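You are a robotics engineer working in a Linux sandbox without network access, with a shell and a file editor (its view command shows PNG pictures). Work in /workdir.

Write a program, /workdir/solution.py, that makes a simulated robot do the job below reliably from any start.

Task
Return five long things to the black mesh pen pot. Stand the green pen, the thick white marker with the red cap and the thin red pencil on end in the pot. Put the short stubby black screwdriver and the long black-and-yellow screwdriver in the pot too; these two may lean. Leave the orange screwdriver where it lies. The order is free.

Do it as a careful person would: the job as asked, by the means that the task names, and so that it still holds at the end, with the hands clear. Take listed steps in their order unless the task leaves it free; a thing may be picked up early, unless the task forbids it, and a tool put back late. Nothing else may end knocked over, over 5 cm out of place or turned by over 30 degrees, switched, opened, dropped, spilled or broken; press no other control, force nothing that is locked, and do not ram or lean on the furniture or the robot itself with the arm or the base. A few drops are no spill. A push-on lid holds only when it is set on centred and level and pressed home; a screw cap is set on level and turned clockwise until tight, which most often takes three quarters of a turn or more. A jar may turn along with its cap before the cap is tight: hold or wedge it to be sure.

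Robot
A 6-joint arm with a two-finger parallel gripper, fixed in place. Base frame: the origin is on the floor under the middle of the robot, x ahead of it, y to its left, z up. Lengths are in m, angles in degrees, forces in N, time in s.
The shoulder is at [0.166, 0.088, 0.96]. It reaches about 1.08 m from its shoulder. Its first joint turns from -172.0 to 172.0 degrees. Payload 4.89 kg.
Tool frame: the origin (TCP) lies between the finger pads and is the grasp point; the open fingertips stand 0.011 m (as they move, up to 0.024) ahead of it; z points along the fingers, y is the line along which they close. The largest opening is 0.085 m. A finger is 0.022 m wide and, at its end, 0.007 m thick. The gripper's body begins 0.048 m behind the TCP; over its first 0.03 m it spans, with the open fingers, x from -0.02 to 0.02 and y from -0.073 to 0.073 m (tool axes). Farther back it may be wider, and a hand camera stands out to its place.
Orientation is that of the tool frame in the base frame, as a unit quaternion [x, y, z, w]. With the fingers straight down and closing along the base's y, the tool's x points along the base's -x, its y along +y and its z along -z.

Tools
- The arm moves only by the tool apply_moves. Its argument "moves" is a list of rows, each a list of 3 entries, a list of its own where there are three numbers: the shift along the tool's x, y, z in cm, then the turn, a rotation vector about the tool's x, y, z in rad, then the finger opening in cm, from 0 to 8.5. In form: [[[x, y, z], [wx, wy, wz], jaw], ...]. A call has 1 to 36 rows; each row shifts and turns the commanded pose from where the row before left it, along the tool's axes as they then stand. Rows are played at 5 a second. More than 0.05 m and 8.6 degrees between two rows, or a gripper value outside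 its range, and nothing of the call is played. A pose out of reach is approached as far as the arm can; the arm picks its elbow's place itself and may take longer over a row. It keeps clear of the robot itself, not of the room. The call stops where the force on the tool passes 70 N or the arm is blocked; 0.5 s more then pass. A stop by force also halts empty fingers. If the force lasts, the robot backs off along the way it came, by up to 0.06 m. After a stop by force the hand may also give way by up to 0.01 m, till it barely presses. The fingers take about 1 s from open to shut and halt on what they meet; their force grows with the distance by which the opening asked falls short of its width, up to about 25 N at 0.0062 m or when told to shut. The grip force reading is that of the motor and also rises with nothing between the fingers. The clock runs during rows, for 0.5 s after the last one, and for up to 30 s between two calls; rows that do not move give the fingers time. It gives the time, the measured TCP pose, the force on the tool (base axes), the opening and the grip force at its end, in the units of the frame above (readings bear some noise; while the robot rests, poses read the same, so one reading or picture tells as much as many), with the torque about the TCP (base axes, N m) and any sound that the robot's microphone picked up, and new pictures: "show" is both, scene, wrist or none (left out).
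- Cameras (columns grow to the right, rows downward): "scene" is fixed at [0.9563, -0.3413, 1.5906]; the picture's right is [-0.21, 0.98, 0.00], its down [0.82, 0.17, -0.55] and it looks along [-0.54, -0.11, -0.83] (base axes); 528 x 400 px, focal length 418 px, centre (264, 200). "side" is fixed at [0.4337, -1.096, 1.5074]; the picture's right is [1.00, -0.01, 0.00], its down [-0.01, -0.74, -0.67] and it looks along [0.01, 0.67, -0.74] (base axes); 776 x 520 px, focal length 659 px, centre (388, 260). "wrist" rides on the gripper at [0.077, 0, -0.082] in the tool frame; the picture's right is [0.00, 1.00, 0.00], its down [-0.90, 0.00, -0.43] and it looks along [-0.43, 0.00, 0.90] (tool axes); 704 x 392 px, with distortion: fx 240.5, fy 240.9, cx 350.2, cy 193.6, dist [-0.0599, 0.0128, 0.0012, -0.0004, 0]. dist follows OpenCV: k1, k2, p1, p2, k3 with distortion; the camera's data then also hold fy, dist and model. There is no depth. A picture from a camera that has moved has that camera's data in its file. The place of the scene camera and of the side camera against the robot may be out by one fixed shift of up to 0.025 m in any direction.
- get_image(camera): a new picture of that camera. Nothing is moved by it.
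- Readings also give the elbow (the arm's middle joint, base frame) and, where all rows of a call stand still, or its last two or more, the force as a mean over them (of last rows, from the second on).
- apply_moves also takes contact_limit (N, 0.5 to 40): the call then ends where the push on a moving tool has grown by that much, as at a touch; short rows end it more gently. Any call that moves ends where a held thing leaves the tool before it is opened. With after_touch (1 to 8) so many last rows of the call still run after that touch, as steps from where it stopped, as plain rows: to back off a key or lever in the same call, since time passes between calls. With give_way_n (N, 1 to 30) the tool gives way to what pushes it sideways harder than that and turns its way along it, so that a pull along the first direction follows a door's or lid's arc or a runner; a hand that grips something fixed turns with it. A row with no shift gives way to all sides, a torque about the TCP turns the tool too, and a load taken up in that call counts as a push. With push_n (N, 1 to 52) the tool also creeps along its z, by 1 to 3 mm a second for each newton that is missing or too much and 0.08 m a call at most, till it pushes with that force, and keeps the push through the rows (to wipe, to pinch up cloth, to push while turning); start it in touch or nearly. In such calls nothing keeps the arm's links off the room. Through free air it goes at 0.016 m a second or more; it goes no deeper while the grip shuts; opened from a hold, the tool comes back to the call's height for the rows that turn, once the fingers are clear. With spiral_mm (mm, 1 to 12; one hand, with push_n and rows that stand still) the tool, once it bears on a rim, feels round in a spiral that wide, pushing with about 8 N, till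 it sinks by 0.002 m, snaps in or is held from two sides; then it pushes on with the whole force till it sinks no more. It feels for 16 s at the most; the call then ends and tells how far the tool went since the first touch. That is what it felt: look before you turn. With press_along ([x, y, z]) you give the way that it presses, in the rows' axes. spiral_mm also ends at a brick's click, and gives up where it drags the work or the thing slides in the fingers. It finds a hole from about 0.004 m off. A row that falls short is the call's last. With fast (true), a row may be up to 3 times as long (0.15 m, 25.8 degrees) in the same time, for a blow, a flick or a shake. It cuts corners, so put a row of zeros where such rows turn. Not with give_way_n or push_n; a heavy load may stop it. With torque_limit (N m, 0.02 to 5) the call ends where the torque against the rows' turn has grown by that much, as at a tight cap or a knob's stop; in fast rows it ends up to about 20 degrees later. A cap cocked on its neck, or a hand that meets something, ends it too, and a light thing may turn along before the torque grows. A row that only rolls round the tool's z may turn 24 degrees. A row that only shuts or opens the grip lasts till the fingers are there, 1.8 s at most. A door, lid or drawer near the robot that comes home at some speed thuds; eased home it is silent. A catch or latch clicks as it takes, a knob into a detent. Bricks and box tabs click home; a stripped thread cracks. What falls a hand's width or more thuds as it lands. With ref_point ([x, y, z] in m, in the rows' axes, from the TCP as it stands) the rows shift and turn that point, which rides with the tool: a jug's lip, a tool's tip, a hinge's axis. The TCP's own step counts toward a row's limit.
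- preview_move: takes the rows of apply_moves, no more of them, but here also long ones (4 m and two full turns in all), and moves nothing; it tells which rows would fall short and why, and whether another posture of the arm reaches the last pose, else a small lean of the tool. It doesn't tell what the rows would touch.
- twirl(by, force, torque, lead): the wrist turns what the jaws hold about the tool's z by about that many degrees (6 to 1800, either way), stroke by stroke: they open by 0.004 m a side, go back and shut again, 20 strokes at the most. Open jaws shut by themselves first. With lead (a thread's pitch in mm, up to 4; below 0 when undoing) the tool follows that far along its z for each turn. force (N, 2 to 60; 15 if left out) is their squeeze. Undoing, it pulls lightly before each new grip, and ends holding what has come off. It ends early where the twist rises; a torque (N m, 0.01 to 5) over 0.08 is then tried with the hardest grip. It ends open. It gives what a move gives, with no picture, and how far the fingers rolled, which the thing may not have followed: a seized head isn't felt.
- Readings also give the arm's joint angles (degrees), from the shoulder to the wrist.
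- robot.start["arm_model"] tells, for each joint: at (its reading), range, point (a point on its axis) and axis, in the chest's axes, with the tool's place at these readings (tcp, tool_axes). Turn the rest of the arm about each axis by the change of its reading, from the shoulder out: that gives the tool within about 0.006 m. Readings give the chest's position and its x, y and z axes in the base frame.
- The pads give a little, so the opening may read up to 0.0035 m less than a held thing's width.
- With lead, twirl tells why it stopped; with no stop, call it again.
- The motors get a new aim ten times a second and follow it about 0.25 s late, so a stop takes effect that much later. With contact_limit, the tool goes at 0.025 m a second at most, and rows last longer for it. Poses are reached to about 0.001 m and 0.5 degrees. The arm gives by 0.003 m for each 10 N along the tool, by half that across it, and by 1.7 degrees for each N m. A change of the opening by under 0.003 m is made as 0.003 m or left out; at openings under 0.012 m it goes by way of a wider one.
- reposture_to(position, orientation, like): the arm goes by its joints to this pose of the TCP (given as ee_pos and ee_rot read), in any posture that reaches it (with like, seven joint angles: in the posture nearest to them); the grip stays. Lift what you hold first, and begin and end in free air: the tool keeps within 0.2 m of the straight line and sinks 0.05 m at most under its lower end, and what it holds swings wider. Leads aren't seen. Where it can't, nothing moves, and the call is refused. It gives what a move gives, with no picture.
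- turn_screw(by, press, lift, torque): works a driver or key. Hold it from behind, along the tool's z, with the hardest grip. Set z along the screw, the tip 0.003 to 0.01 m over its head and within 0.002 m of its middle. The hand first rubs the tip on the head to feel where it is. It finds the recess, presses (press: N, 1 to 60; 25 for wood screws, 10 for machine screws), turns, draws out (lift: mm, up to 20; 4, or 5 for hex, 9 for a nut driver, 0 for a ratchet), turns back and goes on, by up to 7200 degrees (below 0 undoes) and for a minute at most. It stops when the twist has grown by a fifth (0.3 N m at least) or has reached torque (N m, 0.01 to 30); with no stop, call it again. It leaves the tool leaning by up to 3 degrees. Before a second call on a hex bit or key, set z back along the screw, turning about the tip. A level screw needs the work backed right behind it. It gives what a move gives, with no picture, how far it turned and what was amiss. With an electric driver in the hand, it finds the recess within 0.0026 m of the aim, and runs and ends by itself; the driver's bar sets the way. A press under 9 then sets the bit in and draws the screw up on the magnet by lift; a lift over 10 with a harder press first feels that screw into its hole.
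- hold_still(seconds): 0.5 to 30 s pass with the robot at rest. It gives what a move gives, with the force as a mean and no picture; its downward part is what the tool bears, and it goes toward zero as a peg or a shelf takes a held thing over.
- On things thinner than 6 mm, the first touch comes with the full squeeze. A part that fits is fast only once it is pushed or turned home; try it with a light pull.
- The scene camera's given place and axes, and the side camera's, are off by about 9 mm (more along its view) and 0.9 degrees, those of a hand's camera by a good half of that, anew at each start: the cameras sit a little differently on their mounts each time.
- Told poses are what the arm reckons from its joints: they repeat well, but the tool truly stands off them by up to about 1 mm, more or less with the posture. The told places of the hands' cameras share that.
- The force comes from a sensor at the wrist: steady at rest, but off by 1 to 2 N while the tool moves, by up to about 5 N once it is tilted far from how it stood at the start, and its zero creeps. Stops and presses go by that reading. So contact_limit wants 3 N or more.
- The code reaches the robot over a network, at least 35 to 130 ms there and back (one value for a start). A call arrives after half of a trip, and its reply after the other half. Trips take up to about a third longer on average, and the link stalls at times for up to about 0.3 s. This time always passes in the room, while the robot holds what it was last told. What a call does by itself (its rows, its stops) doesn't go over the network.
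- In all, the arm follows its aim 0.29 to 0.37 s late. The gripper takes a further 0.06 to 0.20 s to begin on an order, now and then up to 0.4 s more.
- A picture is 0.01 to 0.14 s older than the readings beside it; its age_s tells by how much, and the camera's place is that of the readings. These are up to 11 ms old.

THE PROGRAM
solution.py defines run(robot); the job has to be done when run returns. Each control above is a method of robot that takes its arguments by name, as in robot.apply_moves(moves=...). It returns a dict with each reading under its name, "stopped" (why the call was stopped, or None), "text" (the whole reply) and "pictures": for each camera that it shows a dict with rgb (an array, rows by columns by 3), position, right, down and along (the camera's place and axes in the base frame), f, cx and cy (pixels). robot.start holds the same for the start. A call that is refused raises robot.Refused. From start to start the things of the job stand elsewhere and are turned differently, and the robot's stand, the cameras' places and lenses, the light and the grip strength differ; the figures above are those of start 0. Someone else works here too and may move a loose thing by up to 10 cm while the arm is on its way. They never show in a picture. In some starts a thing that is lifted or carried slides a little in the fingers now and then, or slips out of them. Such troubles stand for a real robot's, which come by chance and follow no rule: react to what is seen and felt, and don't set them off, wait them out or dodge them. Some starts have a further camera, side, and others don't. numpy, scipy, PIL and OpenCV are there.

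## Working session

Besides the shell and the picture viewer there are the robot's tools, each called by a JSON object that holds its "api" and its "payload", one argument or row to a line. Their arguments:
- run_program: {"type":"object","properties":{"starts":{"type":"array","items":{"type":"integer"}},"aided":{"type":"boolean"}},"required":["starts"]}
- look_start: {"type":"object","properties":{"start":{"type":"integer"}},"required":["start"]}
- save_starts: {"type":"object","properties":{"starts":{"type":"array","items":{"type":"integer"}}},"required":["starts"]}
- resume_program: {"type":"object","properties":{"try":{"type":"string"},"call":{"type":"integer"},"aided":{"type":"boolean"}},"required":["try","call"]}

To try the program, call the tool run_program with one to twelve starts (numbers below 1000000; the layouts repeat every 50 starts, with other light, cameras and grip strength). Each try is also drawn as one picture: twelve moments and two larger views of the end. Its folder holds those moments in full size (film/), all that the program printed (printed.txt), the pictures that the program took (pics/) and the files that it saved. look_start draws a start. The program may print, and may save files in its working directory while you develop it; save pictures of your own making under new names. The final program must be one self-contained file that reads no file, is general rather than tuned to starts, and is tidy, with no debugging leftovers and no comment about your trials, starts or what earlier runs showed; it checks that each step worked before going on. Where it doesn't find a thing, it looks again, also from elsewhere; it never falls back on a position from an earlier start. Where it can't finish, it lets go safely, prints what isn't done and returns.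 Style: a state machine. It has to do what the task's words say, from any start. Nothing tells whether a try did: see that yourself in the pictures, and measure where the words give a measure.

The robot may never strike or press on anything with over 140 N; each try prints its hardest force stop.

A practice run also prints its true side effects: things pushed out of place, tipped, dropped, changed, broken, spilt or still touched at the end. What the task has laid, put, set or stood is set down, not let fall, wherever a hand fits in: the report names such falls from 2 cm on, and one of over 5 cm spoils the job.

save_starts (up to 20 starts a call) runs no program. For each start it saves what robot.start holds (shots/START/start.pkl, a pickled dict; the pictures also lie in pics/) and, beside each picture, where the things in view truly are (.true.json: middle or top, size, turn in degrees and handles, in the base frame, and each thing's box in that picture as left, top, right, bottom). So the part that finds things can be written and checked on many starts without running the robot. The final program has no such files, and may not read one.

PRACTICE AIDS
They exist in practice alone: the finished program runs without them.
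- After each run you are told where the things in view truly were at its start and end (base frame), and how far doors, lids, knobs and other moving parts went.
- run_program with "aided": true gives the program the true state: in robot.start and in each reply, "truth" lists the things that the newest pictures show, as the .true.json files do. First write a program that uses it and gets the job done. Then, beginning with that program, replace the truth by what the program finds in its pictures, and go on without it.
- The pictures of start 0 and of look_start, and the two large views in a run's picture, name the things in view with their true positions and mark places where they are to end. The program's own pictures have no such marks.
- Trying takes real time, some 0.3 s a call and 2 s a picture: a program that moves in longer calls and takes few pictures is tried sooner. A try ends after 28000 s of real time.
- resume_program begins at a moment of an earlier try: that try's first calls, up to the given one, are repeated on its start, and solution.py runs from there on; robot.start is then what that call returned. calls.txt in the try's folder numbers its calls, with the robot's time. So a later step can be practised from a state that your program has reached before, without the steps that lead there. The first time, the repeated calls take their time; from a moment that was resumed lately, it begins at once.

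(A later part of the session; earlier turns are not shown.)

```bash
cd /workdir && sed -n 1421,1840p solution.py
```

```text
            self.room.note_pot(place)
        return self.room.pot_found

    def pot_strayed(self):
        """Whether a picture from where the hand is shows that the pot has left its place."""
        view, pot = self.snap(), self.room.pot
        nudges = level_grid((-4 * MM,) * 2, (5 * MM,) * 2, 0, 2 * MM).reshape(-1, 3)
        return view.sees(pot + RING_POINTS) > 0.3 and pot_score([view], pot + nudges, FINE).max() < POT_GLIMPSED


# ---------------------------------------------------------------- the job

MAX_TRIES = 24
MAX_MISSES = 3  # with one grip
MAX_REGRIPS = 4
MAX_PROBES = 2  # times that a thing is lowered into the pot before it is taken anew
MAX_TROUBLES = 60
MAX_LEAN = 20 * DEG
FIRST_LOOKS, FURTHER_LOOKS = ((-60, 40), (0, 5), (60, 40)), ((100, 35), (0, 45), (-100, 35))  # bearings and slopes


class Job:
    """The state machine. Each state is a method that returns the next state, or None at the end."""

    def __init__(self, robot):
        self.robot = robot
        self.arm = Arm(robot)
        self.room = Room(self.arm.kin)
        self.eyes = Eyes(robot, self.arm, self.room)
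        self.kind = self.grip = self.slot = self.laid = None
        self.tries = dict.fromkeys(KINDS, 0)
        self.regrips = {kind: [] for kind in KINDS}  # poses at which it was tried to take a thing out of the pot
        self.troubles = self.probes = 0
        self.unchecked = False  # the pot has been worked in since the last look into it
        self.hidden = set()  # things in the pot that didn't show at the last look into it
        self.unsure = set()  # things that should be in the pot, but may be on the bench
        self.put_off = set()  # things that wait till another has been taken
        self.in_the_way = []  # things that have to come out of the pot again, the last one first
        self.missed = []  # grips that have come up empty
        self.blocked = []  # feet in the pot, from its middle, that didn't reach the bottom

    def run(self):
        state = self.choose
        while state is not None:
            try:
                state = state()
            except (Trouble, self.robot.Refused) as trouble:
                print(f"{state.__name__}: {trouble}")
                self.troubles += 1
                state = self.recover if self.troubles < MAX_TROUBLES + 5 else None
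        self.report()

    def report(self):
        for kind in KINDS:
            if kind not in self.room.potted:
                print(f"Not done: the {kind.name} is not in the pot.")
            elif self.room.potted[kind].score < POTTED_SEEN[kind]:
                print(f"Not sure: the {kind.name} went into the pot, but shows neither there nor on the bench.")
            elif self.leans(kind):
                print(f"Not done: the {kind.name} leans by {self.room.potted[kind].lean() / DEG:.0f} degrees.")

    def leans(self, kind):
        rod = self.room.potted[kind]
        return kind in STANDING and rod.score > POTTED_SEEN[kind] and rod.lean() > MAX_LEAN

    def wanted(self, kind):
        if kind in self.room.potted:
            return self.leans(kind) and len(self.regrips[kind]) < MAX_REGRIPS and self.tries[kind] < MAX_TRIES // 2
        return self.tries[kind] < MAX_TRIES

    def choose(self):
        """Decide what comes next."""
        room, holding = self.room, self.arm.held is not None
        if self.troubles >= MAX_TROUBLES:
            return self.put_back if holding else None
        if room.centre is None:
            return self.survey
        if not room.pot_found:
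            return self.search_pot
        if holding:
            return self.carry if self.grip.potting else self.put_back
        if self.unchecked:
            return self.verify
        if self.unsure:
            self.kind = self.unsure.pop()
            return self.search
        self.in_the_way = [kind for kind in self.in_the_way if kind in room.potted]
        if self.in_the_way:
            self.kind = self.in_the_way.pop()
            return self.make_room
        todo = list(filter(self.wanted, KINDS))
        if not todo:
            return None
        if self.put_off.issuperset(todo):
            self.put_off.clear()
        self.kind = next(kind for kind in todo if kind not in self.put_off)
        self.tries[self.kind] += 1
        if self.kind in room.potted:
            return self.straighten
        return self.approach if self.kind in room.lying else self.search

    # -------- finding

    def survey(self):
        """Look the bench over, calibrate the hand camera on its mottled top, and find the pot and the things."""
        room, eyes = self.room, self.eyes
        places, aim = eyes.from_afar([kind for kind in KINDS if kind.bands])
        centre = (np.min(places, axis=0) + np.max(places, axis=0)) / 2 if len(places) > 2 else aim
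        centre[2] = room.bench
        views = eyes.look_round(centre, 0.25, 6)
        for twist, slant in ((-80, 30), (0, 0), (80, 30)):
            views += eyes.look(centre, 0.3, twist, slant)
        eyes.mount, room.bench = calibrate(views, room.bench)
        eyes.first_views, room.centre = views, np.append(centre[:2], room.bench)
        eyes.locate_pot(views, centre, 0.52)
        for kind in reversed(KINDS):
            eyes.locate(kind, views, centre, JOB_RADIUS, BEYOND_DOUBT[kind])
        return self.choose

    def sweeps(self, hints):
        """Ever wider looks: yields the views, and the middle and radius of what they show."""
        centre, look_round = self.room.centre, self.eyes.look_round
        for spot in hints:
            spot = np.append(spot[:2], self.room.bench)
            if math.dist(spot, centre) < JOB_RADIUS:
                yield look_round(spot, 0.06, 2, 0.32), spot, 0.3
        yield self.eyes.look_again(), centre, JOB_RADIUS
        yield look_round(centre, 0.3, 9, 0.3, 15), centre, JOB_RADIUS

    def search_pot(self):
        hints = [] if self.room.pot is None else [self.room.pot]
        if not any(self.eyes.locate_pot(*sweep) for sweep in self.sweeps(hints)):
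            print("The pen pot is nowhere to be seen.")
            self.troubles = MAX_TROUBLES
        return self.choose

    def search(self):
        """Look for the thing on the bench. If it seems to be in the pot, it has to show more plainly here."""
        kind, room, eyes = self.kind, self.room, self.eyes
        inside = room.potted.get(kind)
        least = max(inside.score + 0.15, BEYOND_DOUBT[kind]) if inside else 0
        last = inside or room.last_seen.get(kind)
        hints = ([last.centre] if last else []) + (eyes.from_afar([kind])[0] if kind.bands else [])
        eyes.glimpses.clear()
        for views, spot, radius in self.sweeps(hints):
            views = eyes.past_pot(views)
            for other in [rod for rod in room.lying.values() if math.dist(rod.centre, spot) < radius]:
                eyes.track(other, views)  # a falling thing may have knocked it aside
            if eyes.locate(kind, views, spot, radius, max(least, BEYOND_DOUBT[kind])):
                break
        if kind in room.lying or eyes.look_closer(kind, least):
            room.potted.pop(kind, None)
            return self.choose if inside else self.approach
        return self.choose if inside else self.search_in_pot

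    def search_in_pot(self):
        """The thing isn't on the bench; it may have fallen into the pot."""
        kind, room = self.kind, self.room
        views = self.look_into_pot(FIRST_LOOKS, max(room.pot_top() - room.bench, 2 * kind.half))
        inside = max((fit_potted(Rod(kind, room.pot + kind.half * UP, way * UP), views, room.pot) for way in (1, -1)),
                     key=lambda rod: rod.score)
        if inside.score > POTTED_SEEN[kind] + 0.1:
            room.potted[kind], self.unchecked = inside, True
        else:
            print(f"The {kind.name} is nowhere to be seen.")
            self.tries[kind] += 2
            self.put_off.add(kind)
            room.lookalikes[kind].clear()
        return self.choose

    # -------- taking

    def misses(self, grip):
        return sum(map(grip.like, self.missed))

    def plan_grip(self):
        """Choose a grip for the pot if there is one, else one to lay the thing better. Returns its pose, or None."""
        room, rod = self.room, self.room.lying[self.kind]
        grips = [grip for grip in potting_grips(self.kind) + moving_grips(self.kind) if self.misses(grip) < MAX_MISSES]
        grips.sort(key=lambda grip: (self.misses(grip) // 2, not grip.potting))
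        for margin, grip in itertools.product((5 * MM, 0), grips):
            if grip.fits(room, rod, margin):
                self.grip, self.laid = grip, None if grip.potting else plan_lay(room, rod, grip)
                if grip.potting or self.laid:
                    return grip.pose(rod, room.bench)
        return None

    def nudge(self):
        """Push a thing that can't be taken as it lies, once it has plainly shown there twice."""
        arm, room, rod = self.arm, self.room, self.room.lying[self.kind]
        room.doubt(self.kind)
        if room.doubts(rod) < 2:
            raise Trouble(f"there is no way to take the {self.kind.name}")
        self.missed.clear()
        stroke = plan_nudge(room, rod) if rod.score > PLAINLY_SEEN else None
        if stroke is None:
            self.put_off.add(self.kind)
            raise Trouble(f"there is no way to take or push the {self.kind.name}")
        first, last = stroke
        arm.opening = 0
        self.eyes.swing_to(room.above(first, arm.load()))
        if not arm.straight(first, touch=4):
            arm.straight(last, 4 * MM, touch=5)
            arm.straight(arm.pose.towards(first, 0.15))
        self.draw_out()
        return self.choose

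    def approach(self):
        """Come down over the thing in two steps, finding it anew at each."""
        arm, room, kind = self.arm, self.room, self.kind
        pose = self.plan_grip()
        if pose is None:
            return self.nudge
        arm.opening = self.grip.opening
        self.eyes.swing_to(room.above(pose, arm.load()))
        for rise in (HOVER, 0):
            if not self.eyes.track(room.lying[kind], [self.eyes.snap()]):
                room.doubt(kind)
                raise Trouble(f"the {kind.name} is not where it was seen")
            pose = self.grip.pose(room.lying[kind], room.bench)
            over = Pose(np.append(pose.p[:2], arm.pose.p[2]), pose.R)
            distance, angle = arm.pose.apart(over)
            if distance > 0.015 or angle > 12 * DEG or not self.grip.fits(room, room.lying[kind], 0):
                return self.recover
            arm.straight(over)
            if rise and arm.straight(pose.shifted(rise * UP), touch=6):
                self.missed.append(self.grip)
                raise Trouble("the hand met something on its way down")
        return self.take

    def take(self):
        """Feel for the bench with the fingertips, shut them just above it and lift."""
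        arm, room, kind = self.arm, self.room, self.kind
        rod = room.lying[kind]
        pose = self.grip.pose(rod, room.bench)
        self.missed.append(self.grip)
        rise = 0
        if arm.straight(pose.shifted(6 * MM * UP), touch=5) or arm.straight(pose.shifted(-6 * MM * UP), MM, touch=3):
            rise = max(arm.pose.p[2] + 1.5 * MM - pose.p[2], -BENCH_DOUBT)
        if rise > self.grip.width / 2 + BENCH_DOUBT and len(self.missed) < 4:
            if rod.score < BEYOND_DOUBT[kind]:
                room.doubt(kind)
            raise Trouble(f"the fingers met something beside the {kind.name}")
        arm.straight(pose.shifted(rise * UP))
        room.doubt(kind)
        self.shut_on(rod.seen_from(pose.shifted(max(rise - BENCH_DOUBT, 0) * UP)))
        self.eyes.note_taken(rod)
        if not self.grip.potting:
            arm.straight(room.above(arm.pose, arm.load(), 0))
            return self.lay
        arm.straight(plan_lift(room, arm.pose, arm.load(), kind))
        return self.carry

    def straighten(self):
        """Draw out a thing that leans too far, to stand it anew."""
        self.put_off.add(self.kind)
        self.take_from_pot()
        return self.carry

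    def make_room(self):
        """Draw out a thing that keeps an earlier one from going in, to lay it on the bench."""
        self.take_from_pot()
        self.grip.potting = False
        return self.put_back

    def take_from_pot(self):
        arm, room, rod = self.arm, self.room, self.room.potted[self.kind]
        plan = plan_regrip(room, rod, self.regrips[self.kind])
        if plan is None:
            raise Trouble(f"there is no way to take the {self.kind.name} where it stands")
        self.grip, pose = plan
        self.regrips[self.kind].append(pose)
        arm.opening, self.unchecked = self.grip.opening, True
        self.eyes.swing_to(room.above(backed_off(pose), arm.load()))
        if arm.straight(backed_off(pose), touch=4) or arm.straight(pose, touch=3):
            raise Trouble("the hand met something on its way in")
        self.shut_on(rod.seen_from(pose))
        del room.potted[self.kind]
        self.blocked.clear()
        arm.straight(drawn_along(pose, rod), 0.01)
        self.draw_out()

    def shut_on(self, seen):
        """Shut the fingers on a thing that was seen here in the tool frame; they bring it to their middle."""
        self.arm.set_opening(0)
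        if not self.gripping():
            raise Trouble(f"the fingers missed the {self.kind.name}")
        self.arm.held = Rod(self.kind, seen.centre * [1, 0, 1], unit(seen.axis * [1, 0, 1]))
        self.probes = 0
        self.hidden.discard(self.kind)
        for record in (self.room.lookalikes[self.kind], self.missed, self.put_off):
            record.clear()

    def gripping(self):
        widths = self.grip.widths()
        return max(2 * MM, widths.min() / 2 - 2 * MM) < self.arm.gap < widths.max() + 6 * MM

    def draw_out(self):
        """Go straight up, as far as the arm can; a swing rises on by itself."""
        with contextlib.suppress(FellShort):
            self.arm.straight(self.room.above(self.arm.pose, self.arm.load()))

    def let_go(self):
        gap = self.arm.gap
        for spare in (4 * MM, 10 * MM):
            self.arm.set_opening(gap + spare)
        self.arm.held = None

    # -------- setting down

    def put_back(self):
        room = self.room
        home = room.first_seen.setdefault(self.kind, self.kind.lying(room.centre, 0, room.bench))
        self.laid = plan_lay(room, home, self.grip) or room.last_seen.get(self.kind, home)
        return self.lay

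    def lay(self):
        """Set the held thing down on the bench."""
        arm, room, laid = self.arm, self.room, self.laid
        pose = self.grip.pose(laid, room.bench)
        room.unreached.append(laid)
        self.eyes.swing_to(room.above(pose, arm.load(), 0))
        if not arm.straight(pose.shifted(0.008 * UP), touch=5):
            arm.straight(pose.shifted(-0.012 * UP), MM, touch=3)
        arm.straight(arm.pose.shifted(MM * UP))
        self.let_go()
        room.unreached.clear()
        room.note_lying(laid)
        self.draw_out()
        return self.choose

    def carry(self):
        """Bring the thing near the pot, see where the pot is and how the thing is held, and choose a slot for it."""
        arm, room, kind = self.arm, self.room, self.kind
        aside = heading(bearing(room.pot - arm.kin.base) + math.pi / 2)
        aside *= math.copysign(0.07, aside @ (room.centre - room.pot))
        if not self.eyes.locate_pot(self.eyes.look(room.pot + aside, 0.3, 0, 15), room.pot, NEARBY):
            raise Trouble("the pot doesn't show where it was")
        arm.held = fit_held(arm.held, self.eyes.latest)
        if arm.held.score < HELD_SEEN and self.tries[kind] < MAX_TRIES // 2:
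            print(f"The {kind.name} doesn't show in the fingers as it should.")
            return self.put_back
        self.slot = plan_slot(room, arm.held, self.grip, arm.gap, self.blocked) if self.probes < MAX_PROBES else None
        if self.slot is None:
            print(f"The {kind.name} doesn't go into the pot like this.")
            self.in_the_way = list(KINDS[KINDS.index(kind) + 1:])
            return self.put_back
        return self.insert

    def slot_pose(self, height):
        return self.slot.pose(self.room.pot, self.arm.held, self.grip.end, height)

    def insert(self):
        """Lower the thing till its foot meets the pot's bottom, once the pot has shown to be still there."""
        arm, room, eyes = self.arm, self.room, self.eyes
        self.blocked.append(self.slot.radius * heading(self.slot.angle))
        self.probes += 1
        self.unchecked = True
        eyes.swing_to(room.above(self.slot_pose(0.04), arm.load()))
        if not arm.straight(self.slot_pose(POT_HEIGHT + 0.012), touch=5) and not eyes.pot_strayed():
            if not arm.follow([self.slot_pose(height) for height in np.linspace(0.102, 0.006, 15)], touch=4):
                arm.straight(self.slot_pose(-0.028), MM, touch=3)
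            foot = arm.held.moved(arm.pose).at(self.grip.end * self.kind.half)
            if foot[2] - room.bench - POT_FLOOR < 0.012:
                return self.release
        raise Trouble(f"the {self.kind.name} didn't get to the bottom of the pot")

    def release(self):
        arm, room = self.arm, self.room
        arm.straight(arm.pose.shifted(0.7 * MM * UP))
        room.potted[self.kind] = Rod(self.kind, arm.held.centre, arm.held.axis).moved(arm.pose)
        self.blocked.clear()
        self.let_go()
        arm.straight(backed_off(arm.pose), 0.01)
        self.draw_out()
        return self.verify

    # -------- checking

    def look_into_pot(self, looks, height):
        """Views into the pot from above things of this height."""
        views = [view for look in looks for view in self.eyes.look(self.room.pot + 0.07 * UP, height + 0.1, *look)]
        if not views:
            raise Trouble("the arm can't get a look into the pot")
        return views

    def verify(self):
        """Look into the pot from several sides. What doesn't show there will be looked for on the bench."""
        room, views = self.room, []
        for looks in (FIRST_LOOKS, FURTHER_LOOKS):
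            views += self.look_into_pot(looks, room.pot_top() - room.bench)
            if not self.eyes.locate_pot(views, room.pot, NEARBY):
                raise Trouble("the pot doesn't show where it was")
            hidden = self.eyes.track_potted(views)
            if not hidden and not any(map(self.leans, room.potted)):
                break
        self.unsure |= hidden - self.hidden
        self.hidden, self.unchecked = hidden, False
        return self.choose

    def recover(self):
        """Get the hand clear after a step went wrong."""
        arm, room = self.arm, self.room
        if arm.held is not None:
            arm.set_opening(0)
            if not self.gripping():
                if room.note_lost(arm.held.moved(arm.pose)):
                    self.unchecked = True
                    self.unsure.add(self.kind)
                arm.held = None
        if arm.held is None and arm.opening == 0:
            arm.set_opening(arm.gap + FINGER_ROOM)
        if room.headroom(place_spheres(arm.load(), arm.pose)) < 0:
            self.draw_out()
        return self.choose


def run(robot):
    Job(robot).run()
```

{"api": "run_program", "payload": {
  "starts": [40,41,42,43,44,45,46,47,48,49],
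  "aided": false
}}

```text
start 40: the program ran to its end; ended at 323 s after 165 calls; force stops 0; side effects: none; picture: runs/039_start40/film.png
truly, at the start (base frame, m): pen middle [0.657, -0.45, 0.755], turned 83.0 degrees; pen pot middle [0.354, -0.732, 0.799], turned -48.0 degrees; marker pen middle [0.563, -0.442, 0.759], turned -73.0 degrees; pencil middle [0.402, -0.412, 0.754], turned 139.0 degrees; stubby screwdriver middle [0.18, -0.461, 0.766], turned -30.0 degrees; flat screwdriver middle [0.395, -0.563, 0.765], turned 156.0 degrees
truly, at the end (base frame, m): pen middle [0.338, -0.71, 0.824], turned 113.0 degrees; pen pot middle [0.354, -0.732, 0.799], turned -48.0 degrees; marker pen middle [0.33, -0.735, 0.821], turned -71.0 degrees; pencil middle [0.373, -0.708, 0.839], turned 59.0 degrees; stubby screwdriver middle [0.362, -0.746, 0.801], turned 119.0 degrees; flat screwdriver middle [0.35, -0.694, 0.859], turned -97.0 degrees; parts scale middle [0.14, -0.72, 0.759], turned 180.0 degrees; parts scale tare button middle [0.085, -0.634, 0.769], slid to -0.0 (shut 0.0, open 0.002); pliers middle [0.2, -0.902, 0.758], turned 168.0 degrees; cross screwdriver middle [0.338, -0.935, 0.765], turned -94.0 degrees; empty tape core middle [0.2, -1.0, 0.759], turned 180.0 degrees; insulating tape middle [0.265, -1.015, 0.759], turned 180.0 degrees; nut middle [-0.048, -0.648, 0.768], turned 180.0 degrees; red power slider middle [0.45, -0.99, 0.783], slid to 0.011 (shut 0.0, open 0.011); white data plug at the switch middle [0.515, -0.926, 0.765], turned 180.0 degrees; nut middle [-0.074, -0.68, 0.768], turned -155.0 degrees
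truly, parts that move: space bar slides from 0 (shut) to 2 (open) mm: -0 at the start, -0 to -0 on the way, -0 at the end; V key slides from 0 (shut) to 2 (open) mm: -0 at the start, -0 to -0 on the way, -0 at the end; C key slides from 0 (shut) to 2 (open) mm: -0 at the start, -0 to -0 on the way, -0 at the end; Alt key slides from 0 (shut) to 2 (open) mm: -0 at the start, -0 to -0 on the way, -0 at the end; right arrow key slides from 0 (shut) to 2 (open) mm: -0 at the start, -0 to -0 on the way, -0 at the end; down arrow key slides from 0 (shut) to 2 (open) mm: -0 at the start, -0 to -0 on the way, -0 at the end; left arrow key slides from 0 (shut) to 2 (open) mm: -0 at the start, -0 to -0 on the way, -0 at the end; up arrow key slides from 0 (shut) to 2 (open) mm: -0 at the start, -0 to -0 on the way, -0 at the end

start 41: the program ran to its end; ended at 616 s after 318 calls; force stops 0; side effects: none; picture: runs/039_start41/film.png
truly, at the start (base frame, m): pen middle [0.29, 0.639, 0.755], turned 160.0 degrees; pen pot middle [0.619, 0.538, 0.799], turned 90.0 degrees; marker pen middle [0.426, 0.798, 0.759], turned -90.0 degrees; pencil middle [0.338, 0.527, 0.754], turned -163.0 degrees; stubby screwdriver middle [0.358, 0.366, 0.766], turned -124.0 degrees; flat screwdriver middle [0.582, 0.291, 0.765], turned 163.0 degrees; parts scale tare button middle [0.584, 0.085, 0.769], slid to -0.0 (shut 0.0, open 0.002); parts scale middle [0.67, 0.14, 0.759], turned -90.0 degrees; nut middle [0.598, -0.048, 0.768], turned -90.0 degrees; pliers middle [0.852, 0.201, 0.758], turned -102.0 degrees; steel parts dish middle [0.61, -0.07, 0.771], turned -90.0 degrees; nut middle [0.63, -0.074, 0.768], turned -65.0 degrees; nut middle [0.594,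 -0.092, 0.768], turned -40.0 degrees; cross screwdriver middle [0.885, 0.338, 0.765], turned -4.0 degrees; sponge middle [0.75, -0.085, 0.766]
truly, at the end (base frame, m): pen middle [0.616, 0.513, 0.824], turned -103.0 degrees; pen pot middle [0.62, 0.539, 0.799], turned 90.0 degrees; marker pen middle [0.638, 0.523, 0.821], turned 41.0 degrees; pencil middle [0.595, 0.558, 0.839], turned -48.0 degrees; stubby screwdriver middle [0.63, 0.551, 0.801], turned -134.0 degrees; flat screwdriver middle [0.586, 0.518, 0.852], turned 38.0 degrees; blue backup stick middle [0.725, 0.587, 0.754], turned 20.0 degrees; orange rescue stick middle [0.772, 0.577, 0.754], turned -15.0 degrees; memory card middle [0.628, 0.648, 0.751], turned -50.0 degrees; memory card middle [0.678, 0.654, 0.751], turned -108.0 degrees; spare drive middle [0.738, 0.65, 0.751], turned -66.0 degrees; white data plug at the switch middle [0.876, 0.515, 0.765], turned -90.0 degrees; cross screwdriver middle [0.885, 0.338, 0.765], turned -4.0 degrees; brass spacer middle [0.797, 0.643, 0.753], turned 15.0 degrees; brass spacer middle [0.825, 0.628, 0.753], turned -28.0 degrees; brass spacer middle [0.782, 0.665, 0.753], turned 70.0 degrees
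truly, parts that move: parts scale tare button slides from 0 (shut) to 2 (open) mm: -0 at the start, -0 to -0 on the way, -0 at the end; down arrow key slides from 0 (shut) to 2 (open) mm: -0 at the start, -0 to -0 on the way, -0 at the end; right arrow key slides from 0 (shut) to 2 (open) mm: -0 at the start, -0 to -0 on the way, -0 at the end; right Ctrl key slides from 0 (shut) to 2 (open) mm: -0 at the start, -0 to -0 on the way, -0 at the end; Alt Gr key slides from 0 (shut) to 2 (open) mm: -0 at the start, -0 to -0 on the way, -0 at the end; up arrow key slides from 0 (shut) to 2 (open) mm: -0 at the start, -0 to -0 on the way, -0 at the end; Slash key slides from 0 (shut) to 2 (open) mm: -0 at the start, -0 to -0 on the way, -0 at the end; right Shift key slides from 0 (shut) to 2 (open) mm: -0 at the start, -0 to -0 on the way, -0 at the end
take: stopped in row 5: the held thing left the tool; the commanded pose is now the measured one
carry: stopped in row 11: the held thing left the tool; the commanded pose is now the measured one
take: stopped in row 4: the held thing left the tool; the commanded pose is now the measured one
carry: stopped in row 3: the held thing left the tool; the commanded pose is now the measured one
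carry: stopped in row 22: the held thing left the tool; the commanded pose is now the measured one

start 42: the program ran to its end; ended at 676 s after 334 calls; force stops 0; side effects: none; picture: runs/039_start42/film.png
truly, at the start (base frame, m): pen middle [0.455, 0.753, 0.755], turned 103.0 degrees; pen pot middle [0.627, 0.525, 0.799], turned 7.0 degrees; marker pen middle [0.443, 0.49, 0.759], turned -3.0 degrees; pencil middle [0.566, 0.41, 0.754], turned 26.0 degrees; stubby screwdriver middle [0.324, 0.37, 0.766], turned 105.0 degrees; flat screwdriver middle [0.635, 0.268, 0.765], turned 32.0 degrees
truly, at the end (base frame, m): pen middle [0.637, 0.504, 0.824], turned -94.0 degrees; pen pot middle [0.631, 0.531, 0.799], turned 8.0 degrees; marker pen middle [0.653, 0.517, 0.821], turned 34.0 degrees; pencil middle [0.602, 0.543, 0.839], turned 167.0 degrees; stubby screwdriver middle [0.641, 0.544, 0.801], turned -131.0 degrees; flat screwdriver middle [0.599, 0.508, 0.852], turned 31.0 degrees; blue backup stick middle [0.725, 0.537, 0.754], turned 20.0 degrees; orange rescue stick middle [0.772, 0.527, 0.754], turned -15.0 degrees; memory card middle [0.628, 0.598, 0.751], turned -50.0 degrees; memory card middle [0.678, 0.604, 0.751], turned -108.0 degrees; spare drive middle [0.738, 0.6, 0.751], turned -66.0 degrees; brass spacer middle [0.797, 0.593, 0.753], turned 15.0 degrees; white data plug at the switch middle [0.876, 0.465, 0.765], turned -90.0 degrees; brass spacer middle [0.782, 0.615, 0.753], turned 70.0 degrees; brass spacer middle [0.825, 0.578, 0.753], turned -28.0 degrees; brass spacer middle [0.812, 0.612, 0.753], turned -70.0 degrees
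truly, parts that move: right arrow key slides from 0 (shut) to 2 (open) mm: -0 at the start, -0 to -0 on the way, -0 at the end; down arrow key slides from 0 (shut) to 2 (open) mm: -0 at the start, -0 to -0 on the way, -0 at the end; left arrow key slides from 0 (shut) to 2 (open) mm: -0 at the start, -0 to -0 on the way, -0 at the end; up arrow key slides from 0 (shut) to 2 (open) mm: -0 at the start, -0 to -0 on the way, -0 at the end; right Ctrl key slides from 0 (shut) to 2 (open) mm: -0 at the start, -0 to -0 on the way, -0 at the end; right Shift key slides from 0 (shut) to 2 (open) mm: -0 at the start, -0 to -0 on the way, -0 at the end; Slash key slides from 0 (shut) to 2 (open) mm: -0 at the start, -0 to -0 on the way, -0 at the end; Alt Gr key slides from 0 (shut) to 2 (open) mm: -0 at the start, -0 to -0 on the way, -0 at the end
take: stopped in row 5: the held thing left the tool; the commanded pose is now the measured one
carry: stopped in row 15: the held thing left the tool; the commanded pose is now the measured one
take: stopped in row 5: the held thing left the tool; the commanded pose is now the measured one
insert: stopped in row 5: the held thing left the tool; the commanded pose is now the measured one

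start 43: the program ran to its end; ended at 373 s after 203 calls; force stops 0; side effects: none; picture: runs/039_start43/film.png
truly, at the start (base frame, m): pen middle [0.696, -0.443, 0.755], turned -118.0 degrees; pen pot middle [0.315, -0.745, 0.799], turned -32.0 degrees; marker pen middle [0.535, -0.439, 0.759], turned 168.0 degrees; pencil middle [0.567, -0.701, 0.754], turned 94.0 degrees; stubby screwdriver middle [0.514, -0.516, 0.766], turned 3.0 degrees; flat screwdriver middle [0.3, -0.635, 0.765], turned -180.0 degrees; parts scale tare button middle [0.085, -0.684, 0.769], slid to -0.0 (shut 0.0, open 0.002)
truly, at the end (base frame, m): pen middle [0.307, -0.726, 0.824], turned 104.0 degrees; pen pot middle [0.32, -0.751, 0.799], turned -34.0 degrees; marker pen middle [0.3, -0.756, 0.821], turned -87.0 degrees; pencil middle [0.343, -0.73, 0.84], turned 51.0 degrees; stubby screwdriver middle [0.327, -0.764, 0.801], turned 114.0 degrees; flat screwdriver middle [0.32, -0.711, 0.858], turned -95.0 degrees; parts scale middle [0.14, -0.77, 0.759], turned 180.0 degrees; parts scale tare button middle [0.085, -0.684, 0.769], slid to -0.0 (shut 0.0, open 0.002); pliers middle [0.201, -0.952, 0.758], turned 168.0 degrees; cross screwdriver middle [0.338, -0.985, 0.765], turned -94.0 degrees; nut middle [-0.048, -0.698, 0.768], turned -180.0 degrees; nut middle [-0.074, -0.73, 0.768], turned -155.0 degrees; steel parts dish middle [-0.07, -0.71, 0.771], turned 180.0 degrees; nut middle [-0.092, -0.694, 0.768], turned -130.0 degrees; empty tape core middle [0.2, -1.05, 0.759], turned 180.0 degrees; sponge middle [-0.085, -0.85, 0.766]
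truly, parts that move: parts scale tare button slides from 0 (shut) to 2 (open) mm: -0 at the start, -0 to -0 on the way, -0 at the end; right arrow key slides from 0 (shut) to 2 (open) mm: -0 at the start, -0 to -0 on the way, -0 at the end; down arrow key slides from 0 (shut) to 2 (open) mm: -0 at the start, -0 to -0 on the way, -0 at the end; up arrow key slides from 0 (shut) to 2 (open) mm: -0 at the start, -0 to -0 on the way, -0 at the end; left arrow key slides from 0 (shut) to 2 (open) mm: -0 at the start, -0 to -0 on the way, -0 at the end; right Shift key slides from 0 (shut) to 2 (open) mm: -0 at the start, -0 to -0 on the way, -0 at the end; red power slider slides from 0 (shut) to 11 (open) mm: 11 at the start, 11 to 11 on the way, 11 at the end; right Ctrl key slides from 0 (shut) to 2 (open) mm: -0 at the start, -0 to -0 on the way, -0 at the end
take: stopped in row 5: the held thing left the tool; the commanded pose is now the measured one
take: stopped in row 5: the held thing left the tool; the commanded pose is now the measured one

start 44: the program ran to its end; ended at 390 s after 189 calls; force stops 0; side effects: none; picture: runs/039_start44/film.png
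truly, at the start (base frame, m): pen middle [0.542, -0.506, 0.755], turned 153.0 degrees; pen pot middle [0.477, -0.684, 0.799], turned -79.0 degrees; marker pen middle [0.61, -0.39, 0.759], turned 175.0 degrees; pencil middle [0.365, -0.395, 0.754], turned -44.0 degrees; stubby screwdriver middle [0.283, -0.695, 0.766], turned 97.0 degrees; flat screwdriver middle [0.379, -0.717, 0.765], turned -89.0 degrees
truly, at the end (base frame, m): pen middle [0.454, -0.675, 0.824], turned 141.0 degrees; pen pot middle [0.479, -0.686, 0.799], turned -79.0 degrees; marker pen middle [0.459, -0.701, 0.821], turned -63.0 degrees; pencil middle [0.49, -0.657, 0.838], turned 84.0 degrees; stubby screwdriver middle [0.488, -0.698, 0.801], turned 128.0 degrees; flat screwdriver middle [0.459, -0.653, 0.857], turned -66.0 degrees; memory card middle [0.598, -0.678, 0.751], turned -140.0 degrees; memory card middle [0.604, -0.728, 0.751], turned 162.0 degrees; blue backup stick middle [0.537, -0.775, 0.754], turned -70.0 degrees; spare drive middle [0.6, -0.788, 0.751], turned -156.0 degrees; orange rescue stick middle [0.527, -0.822, 0.754], turned -105.0 degrees; brass spacer middle [0.615, -0.832, 0.753], turned -20.0 degrees; brass spacer middle [0.593, -0.847, 0.753], turned -75.0 degrees; brass spacer middle [0.612, -0.862, 0.753], turned -160.0 degrees; brass spacer middle [0.578, -0.875, 0.753], turned -118.0 degrees; white data plug at the switch middle [0.465, -0.926, 0.765], turned 180.0 degrees
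truly, parts that move: right Shift key slides from 0 (shut) to 2 (open) mm: -0 at the start, -0 to -0 on the way, -0 at the end; right Ctrl key slides from 0 (shut) to 2 (open) mm: -0 at the start, -0 to -0 on the way, -0 at the end; Slash key slides from 0 (shut) to 2 (open) mm: -0 at the start, -0 to -0 on the way, -0 at the end; Enter key slides from 0 (shut) to 2 (open) mm: -0 at the start, -0 to -0 on the way, -0 at the end; Alt Gr key slides from 0 (shut) to 2 (open) mm: -0 at the start, -0 to -0 on the way, -0 at the end; full stop key slides from 0 (shut) to 2 (open) mm: -0 at the start, -0 to -0 on the way, -0 at the end; right arrow key slides from 0 (shut) to 2 (open) mm: -0 at the start, -0 to -0 on the way, -0 at the end; down arrow key slides from 0 (shut) to 2 (open) mm: -0 at the start, -0 to -0 on the way, -0 at the end

start 45: the program ran to its end; ended at 365 s after 183 calls; force stops 0; side effects: none; picture: runs/039_start45/film.png
truly, at the start (base frame, m): pen middle [0.793, -0.314, 0.755], turned 145.0 degrees; pen pot middle [0.294, -0.721, 0.799], turned -40.0 degrees; marker pen middle [0.658, -0.478, 0.759], turned 161.0 degrees; pencil middle [0.554, -0.387, 0.754], turned -173.0 degrees; stubby screwdriver middle [0.361, -0.39, 0.766], turned -162.0 degrees; flat screwdriver middle [0.3, -0.585, 0.765], turned 180.0 degrees; parts scale tare button middle [0.085, -0.634, 0.769], slid to -0.0 (shut 0.0, open 0.002); parts scale middle [0.14, -0.72, 0.759], turned 180.0 degrees; nut middle [-0.048, -0.648, 0.768], turned 180.0 degrees; steel parts dish middle [-0.07, -0.66, 0.771], turned 180.0 degrees; sponge middle [-0.085, -0.8, 0.766]; pliers middle [0.2, -0.902, 0.758], turned 168.0 degrees
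truly, at the end (base frame, m): pen middle [0.272, -0.705, 0.825], turned 132.0 degrees; pen pot middle [0.295, -0.722, 0.799], turned -40.0 degrees; marker pen middle [0.273, -0.732, 0.821], turned -80.0 degrees; pencil middle [0.316, -0.699, 0.839], turned 46.0 degrees; stubby screwdriver middle [0.302, -0.736, 0.801], turned 116.0 degrees; flat screwdriver middle [0.288, -0.684, 0.852], turned -83.0 degrees; parts scale middle [0.14, -0.72, 0.759], turned 180.0 degrees; parts scale tare button middle [0.085, -0.634, 0.769], slid to -0.0 (shut 0.0, open 0.002); pliers middle [0.2, -0.902, 0.758], turned 168.0 degrees; nut middle [-0.048, -0.648, 0.768], turned 180.0 degrees; cross screwdriver middle [0.338, -0.935, 0.765], turned -94.0 degrees; steel parts dish middle [-0.07, -0.66, 0.771], turned 180.0 degrees; sponge middle [-0.085, -0.8, 0.766]; empty tape core middle [0.2, -1.0, 0.759], turned 180.0 degrees; insulating tape middle [0.265, -1.015, 0.759], turned 180.0 degrees
truly, parts that move: parts scale tare button slides from 0 (shut) to 2 (open) mm: -0 at the start, -0 to -0 on the way, -0 at the end; right Ctrl key slides from 0 (shut) to 2 (open) mm: -0 at the start, -0 to -0 on the way, -0 at the end; Alt Gr key slides from 0 (shut) to 2 (open) mm: -0 at the start, -0 to -0 on the way, -0 at the end; space bar slides from 0 (shut) to 2 (open) mm: -0 at the start, -0 to -0 on the way, -0 at the end; Slash key slides from 0 (shut) to 2 (open) mm: -0 at the start, -0 to -0 on the way, -0 at the end; full stop key slides from 0 (shut) to 2 (open) mm: -0 at the start, -0 to -0 on the way, -0 at the end; right Shift key slides from 0 (shut) to 2 (open) mm: -0 at the start, -0 to -0 on the way, -0 at the end; Comma key slides from 0 (shut) to 2 (open) mm: -0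 at the start, -0 to -0 on the way, -0 at the end

start 46: the program ran to its end; ended at 456 s after 239 calls; force stops 0; side effects: none; picture: runs/039_start46/film.png
truly, at the start (base frame, m): pen middle [0.609, -0.431, 0.755], turned -84.0 degrees; pen pot middle [0.399, -0.758, 0.799], turned -91.0 degrees; marker pen middle [0.462, -0.622, 0.759], turned 74.0 degrees; pencil middle [0.411, -0.399, 0.754], turned -117.0 degrees; stubby screwdriver middle [0.29, -0.393, 0.766], turned 50.0 degrees; flat screwdriver middle [0.279, -0.584, 0.765], turned 113.0 degrees; parts scale tare button middle [0.035, -0.634, 0.769], slid to -0.0 (shut 0.0, open 0.002); nut middle [-0.098, -0.648, 0.768], turned -180.0 degrees; parts scale middle [0.09, -0.72, 0.759], turned 180.0 degrees; steel parts dish middle [-0.12, -0.66, 0.771], turned 180.0 degrees; nut middle [-0.142, -0.644, 0.768], turned -130.0 degrees; nut middle [-0.124, -0.68, 0.768], turned -155.0 degrees
truly, at the end (base frame, m): pen middle [0.383, -0.74, 0.824], turned 126.0 degrees; pen pot middle [0.4, -0.76, 0.799], turned -92.0 degrees; marker pen middle [0.384, -0.771, 0.821], turned -69.0 degrees; pencil middle [0.423, -0.74, 0.839], turned 45.0 degrees; stubby screwdriver middle [0.41, -0.773, 0.801], turned 146.0 degrees; flat screwdriver middle [0.4, -0.728, 0.859], turned -80.0 degrees; cross screwdriver middle [0.288, -0.935, 0.765], turned -94.0 degrees; pliers middle [0.151, -0.902, 0.758], turned 168.0 degrees; parts scale middle [0.09, -0.72, 0.759], turned 180.0 degrees; red power slider middle [0.4, -0.99, 0.783], slid to 0.011 (shut 0.0, open 0.011); white data plug at the switch middle [0.465, -0.926, 0.765], turned -180.0 degrees; orange rescue stick middle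 [0.527, -0.822, 0.754], turned -105.0 degrees; blue backup stick middle [0.537, -0.775, 0.754], turned -70.0 degrees; network switch middle [0.45, -0.973, 0.765], turned -180.0 degrees; insulating tape middle [0.215, -1.015, 0.759], turned 180.0 degrees; parts scale tare button middle [0.035, -0.634, 0.769], slid to -0.0 (shut 0.0, open 0.002)
truly, parts that move: parts scale tare button slides from 0 (shut) to 2 (open) mm: -0 at the start, -0 to -0 on the way, -0 at the end; right arrow key slides from 0 (shut) to 2 (open) mm: -0 at the start, -0 to -0 on the way, -0 at the end; down arrow key slides from 0 (shut) to 2 (open) mm: -0 at the start, -0 to -0 on the way, -0 at the end; left arrow key slides from 0 (shut) to 2 (open) mm: -0 at the start, -0 to -0 on the way, -0 at the end; up arrow key slides from 0 (shut) to 2 (open) mm: -0 at the start, -0 to -0 on the way, -0 at the end; right Shift key slides from 0 (shut) to 2 (open) mm: -0 at the start, -0 to -0 on the way, -0 at the end; right Ctrl key slides from 0 (shut) to 2 (open) mm: -0 at the start, -0 to -0 on the way, -0 at the end; red power slider slides from 0 (shut) to 11 (open) mm: 11 at the start, 11 to 11 on the way, 11 at the end
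take: stopped in row 6: the held thing left the tool; the commanded pose is now the measured one
take: stopped in row 5: the held thing left the tool; the commanded pose is now the measured one
take: stopped in row 5: the held thing left the tool; the commanded pose is now the measured one
take: stopped in row 8: the held thing left the tool; the commanded pose is now the measured one

start 47: the program ran to its end; ended at 622 s after 301 calls; force stops 0; side effects: none; picture: runs/039_start47/film.png
truly, at the start (base frame, m): pen middle [0.728, -0.448, 0.755], turned 4.0 degrees; pen pot middle [0.445, -0.795, 0.799], turned 129.0 degrees; marker pen middle [0.54, -0.646, 0.759], turned -173.0 degrees; pencil middle [0.528, -0.535, 0.754], turned 167.0 degrees; stubby screwdriver middle [0.482, -0.437, 0.766], turned 128.0 degrees; flat screwdriver middle [0.292, -0.653, 0.765], turned 103.0 degrees; parts scale tare button middle [0.085, -0.684, 0.769], slid to -0.0 (shut 0.0, open 0.002)
truly, at the end (base frame, m): pen middle [0.421, -0.785, 0.824], turned -7.0 degrees; pen pot middle [0.447, -0.796, 0.799], turned 129.0 degrees; marker pen middle [0.43, -0.808, 0.821], turned -68.0 degrees; pencil middle [0.472, -0.777, 0.839], turned -154.0 degrees; stubby screwdriver middle [0.457, -0.808, 0.801], turned 130.0 degrees; flat screwdriver middle [0.439, -0.757, 0.853], turned -73.0 degrees; cross screwdriver middle [0.338, -0.985, 0.765], turned -94.0 degrees; parts scale middle [0.14, -0.77, 0.759], turned 180.0 degrees; pliers middle [0.201, -0.952, 0.758], turned 168.0 degrees; blue backup stick middle [0.587, -0.825, 0.754], turned -70.0 degrees; orange rescue stick middle [0.577, -0.872, 0.754], turned -105.0 degrees; white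 data plug at the switch middle [0.515, -0.976, 0.765], turned -180.0 degrees; red power slider middle [0.45, -1.04, 0.783], slid to 0.011 (shut 0.0, open 0.011); network switch middle [0.5, -1.023, 0.765], turned -180.0 degrees; parts scale tare button middle [0.085, -0.684, 0.769], slid to -0.0 (shut 0.0, open 0.002); insulating tape middle [0.265, -1.065, 0.759], turned 180.0 degrees
truly, parts that move: parts scale tare button slides from 0 (shut) to 2 (open) mm: -0 at the start, -0 to -0 on the way, -0 at the end; right Ctrl key slides from 0 (shut) to 2 (open) mm: -0 at the start, -0 to -0 on the way, -0 at the end; right Shift key slides from 0 (shut) to 2 (open) mm: -0 at the start, -0 to -0 on the way, -0 at the end; Alt Gr key slides from 0 (shut) to 2 (open) mm: -0 at the start, -0 to -0 on the way, -0 at the end; Slash key slides from 0 (shut) to 2 (open) mm: -0 at the start, -0 to -0 on the way, -0 at the end; full stop key slides from 0 (shut) to 2 (open) mm: -0 at the start, -0 to -0 on the way, -0 at the end; right arrow key slides from 0 (shut) to 2 (open) mm: -0 at the start, -0 to -0 on the way, -0 at the end; down arrow key slides from 0 (shut) to 2 (open) mm: -0 at the start, -0 to -0 on the way, -0 at the end
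insert: the pencil didn't get to the bottom of the pot
insert: the pencil didn't get to the bottom of the pot
The pencil doesn't go into the pot like this.
lay: stopped in row 13: the held thing left the tool; the commanded pose is now the measured one

start 48: the program ran to its end; ended at 644 s after 303 calls; force stops 0; side effects: none; picture: runs/039_start48/film.png
truly, at the start (base frame, m): pen middle [0.898, -0.418, 0.755], turned 87.0 degrees; pen pot middle [0.418, -0.701, 0.799], turned 27.0 degrees; marker pen middle [0.548, -0.326, 0.759], turned 35.0 degrees; pencil middle [0.655, -0.485, 0.754], turned 165.0 degrees; stubby screwdriver middle [0.426, -0.375, 0.766], turned 130.0 degrees; flat screwdriver middle [0.302, -0.66, 0.765], turned 106.0 degrees
truly, at the end (base frame, m): pen middle [0.4, -0.692, 0.824], turned -38.0 degrees; pen pot middle [0.423, -0.705, 0.799], turned 30.0 degrees; marker pen middle [0.406, -0.724, 0.821], turned -69.0 degrees; pencil middle [0.445, -0.685, 0.838], turned 22.0 degrees; stubby screwdriver middle [0.433, -0.719, 0.801], turned 129.0 degrees; flat screwdriver middle [0.459, -0.7, 0.859], turned -155.0 degrees; parts scale middle [0.14, -0.72, 0.759], turned 180.0 degrees; cross screwdriver middle [0.338, -0.935, 0.765], turned -94.0 degrees; pliers middle [0.2, -0.902, 0.758], turned 168.0 degrees; parts scale tare button middle [0.085, -0.634, 0.769], slid to -0.0 (shut 0.0, open 0.002); blue backup stick middle [0.587, -0.775, 0.754], turned -70.0 degrees; orange rescue stick middle [0.577, -0.822, 0.754], turned -105.0 degrees; white data plug at the switch middle [0.515, -0.926, 0.765], turned 180.0 degrees; red power slider middle [0.45, -0.99, 0.783], slid to 0.011 (shut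 0.0, open 0.011); network switch middle [0.5, -0.973, 0.765], turned 180.0 degrees; insulating tape middle [0.265, -1.015, 0.759], turned 180.0 degrees
truly, parts that move: Alt Gr key slides from 0 (shut) to 2 (open) mm: -0 at the start, -0 to -0 on the way, -0 at the end; right Ctrl key slides from 0 (shut) to 2 (open) mm: -0 at the start, -0 to -0 on the way, -0 at the end; space bar slides from 0 (shut) to 2 (open) mm: -0 at the start, -0 to -0 on the way, -0 at the end; full stop key slides from 0 (shut) to 2 (open) mm: -0 at the start, -0 to -0 on the way, -0 at the end; Comma key slides from 0 (shut) to 2 (open) mm: -0 at the start, -0 to -0 on the way, -0 at the end; Slash key slides from 0 (shut) to 2 (open) mm: -0 at the start, -0 to -0 on the way, -0 at the end; M key slides from 0 (shut) to 2 (open) mm: -0 at the start, -0 to -0 on the way, -0 at the end; N key slides from 0 (shut) to 2 (open) mm: -0 at the start, -0 to -0 on the way, -0 at the end
carry: stopped in row 18: the held thing left the tool; the commanded pose is now the measured one
lay: stopped in row 6: the held thing left the tool; the commanded pose is now the measured one
insert: the long screwdriver didn't get to the bottom of the pot
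insert: the pen didn't get to the bottom of the pot

start 49: the program ran to its end; ended at 464 s after 219 calls; force stops 0; side effects: none; picture: runs/039_start49/film.png
truly, at the start (base frame, m): pen middle [0.407, 0.902, 0.755], turned -62.0 degrees; pen pot middle [0.656, 0.301, 0.799], turned 173.0 degrees; marker pen middle [0.344, 0.595, 0.759], turned -124.0 degrees; pencil middle [0.451, 0.476, 0.754], turned -66.0 degrees; stubby screwdriver middle [0.415, 0.205, 0.766], turned -4.0 degrees; flat screwdriver middle [0.547, 0.392, 0.765], turned 78.0 degrees; parts scale tare button middle [0.584, 0.085, 0.769], slid to -0.0 (shut 0.0, open 0.002); nut middle [0.598, -0.048, 0.768], turned -90.0 degrees; nut middle [0.63, -0.074, 0.768], turned -65.0 degrees; steel parts dish middle [0.61, -0.07, 0.771], turned -90.0 degrees; parts scale middle [0.67, 0.14, 0.759], turned -90.0 degrees; nut middle [0.594, -0.092, 0.768], turned -40.0 degrees
truly, at the end (base frame, m): pen middle [0.641, 0.278, 0.824], turned -145.0 degrees; pen pot middle [0.657, 0.302, 0.799], turned 173.0 degrees; marker pen middle [0.67, 0.282, 0.821], turned 22.0 degrees; pencil middle [0.631, 0.319, 0.839], turned 155.0 degrees; stubby screwdriver middle [0.669, 0.312, 0.801], turned -147.0 degrees; flat screwdriver middle [0.62, 0.286, 0.854], turned 19.0 degrees; parts scale middle [0.67, 0.14, 0.759], turned -90.0 degrees; parts scale tare button middle [0.584, 0.085, 0.769], slid to -0.0 (shut 0.0, open 0.002); pliers middle [0.852, 0.201, 0.758], turned -102.0 degrees; nut middle [0.598, -0.048, 0.768], turned -90.0 degrees; cross screwdriver middle [0.885, 0.338, 0.765], turned -4.0 degrees; nut middle [0.63, -0.074, 0.768], turned -65.0 degrees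; steel parts dish middle [0.61, -0.07, 0.771], turned -90.0 degrees; nut middle [0.594, -0.092, 0.768], turned -40.0 degrees; empty tape core middle [0.95, 0.2, 0.759], turned -90.0 degrees; sponge middle [0.75, -0.085, 0.766]
truly, parts that move: parts scale tare button slides from 0 (shut) to 2 (open) mm: -0 at the start, -0 to -0 on the way, -0 at the end; space bar slides from 0 (shut) to 2 (open) mm: -0 at the start, -0 to -0 on the way, -0 at the end; Alt Gr key slides from 0 (shut) to 2 (open) mm: -0 at the start, -0 to -0 on the way, -0 at the end; Alt key slides from 0 (shut) to 2 (open) mm: -0 at the start, -0 to -0 on the way, -0 at the end; right Ctrl key slides from 0 (shut) to 2 (open) mm: -0 at the start, -0 to -0 on the way, -0 at the end; left arrow key slides from 0 (shut) to 2 (open) mm: -0 at the start, -0 to -0 on the way, -0 at the end; Menu key slides from 0 (shut) to 2 (open) mm: -0 at the start, -0 to -0 on the way, -0 at the end; B key slides from 0 (shut) to 2 (open) mm: -0 at the start, -0 to -0 on the way, -0 at the end
```

View /workdir/runs/039_start47/film.png

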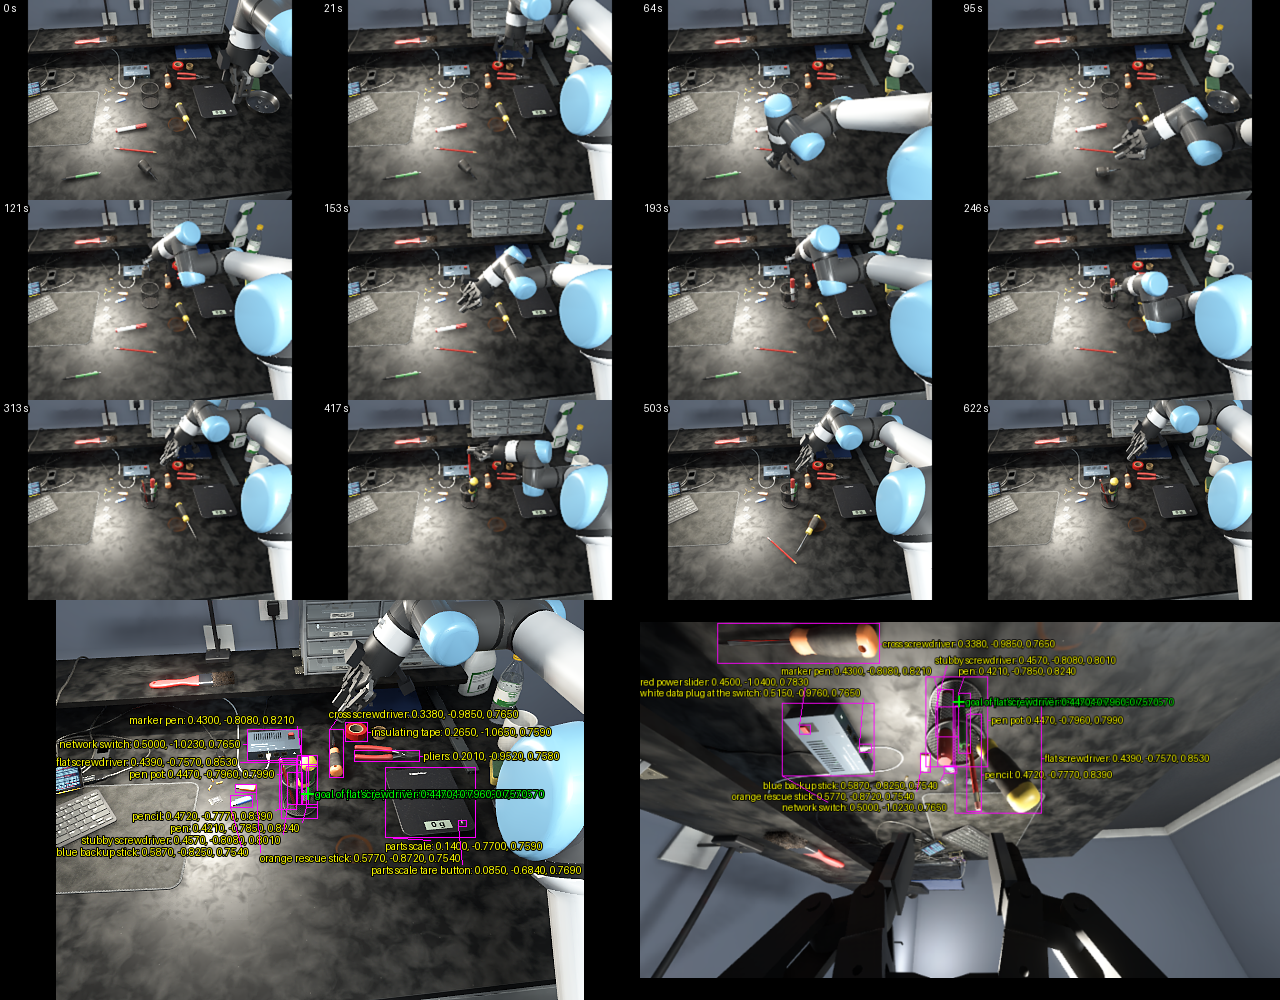

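```bash
cd /workdir && ls runs/039_start47 runs/039_start47/film && for s in 40 41 42 43 44 45 46 47 48 49; do echo "== $s: slips $(grep -c 'left the tool' runs/039_start$s/printed.txt)"; grep -v 'left the tool' runs/039_start$s/printed.txt; done; cat dev/leans.py; cat dev/ends.py; ls runs/039_start47/pics | tail -5
```

```text
runs/039_start47:
calls.txt
film
film.png
pics
printed.txt
solution.py

runs/039_start47/film:
00_0s.png
01_21s.png
02_64s.png
03_95s.png
04_121s.png
05_153s.png
06_193s.png
07_246s.png
08_313s.png
09_417s.png
10_503s.png
11_622s.png
== 40: slips 0
== 41: slips 5
== 42: slips 4
== 43: slips 2
== 44: slips 0
== 45: slips 0
== 46: slips 4
== 47: slips 1
insert: the pencil didn't get to the bottom of the pot
insert: the pencil didn't get to the bottom of the pot
The pencil doesn't go into the pot like this.
== 48: slips 2
insert: the long screwdriver didn't get to the bottom of the pot
insert: the pen didn't get to the bottom of the pot
== 49: slips 0
import re,glob,sys
for p in sys.argv[1:]:
  for f in sorted(glob.glob(f'/workdir/runs/{p}*/trace.txt')):
    T=open(f).read(); last={}
    for m in re.finditer(r'verify +(\w+) (-?[\d.]+) lean (\d+) .*true (\d+)',T): last[m[1]]=(m[2],m[3],m[4])
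    print(f.split('/')[-2],' '.join('%s %2s/%2s'%(k,last[k][1],last[k][2]) for k in('mark','pen','pncl','drvr') if k in last),'regrips',len(re.findall('straighten (slant|TROUBLE)',T)),'unsure',len(re.findall(r'search +locate \w+ NO',T)))
exec(open('/workdir/dev/util.py').read())
ims=[]
for run in sys.argv[1:]:
  for f in sorted(glob.glob(f'/workdir/runs/{run}*/log.pkl')):
    D=pickle.load(open(f,'rb')); ls=[l for l in D['log'] if l['state'] in('verify','finish')][-2:]
    for l in ls:
        v=view_of(l,D); c=v.project(l['pot']+0.1*UP); x,y=int(np.clip(c[0]-100,0,504)),int(np.clip(c[1]-125,0,162))
        ims.append(label(np.clip(v.rgb[y:y+230,x:x+200,::-1]*1.3,0,255).astype(np.uint8).copy(),f.split('/')[-2][4:]))
sheet(ims,6)
340_wrist.png
342_wrist.json
342_wrist.png
344_wrist.json
344_wrist.png
```

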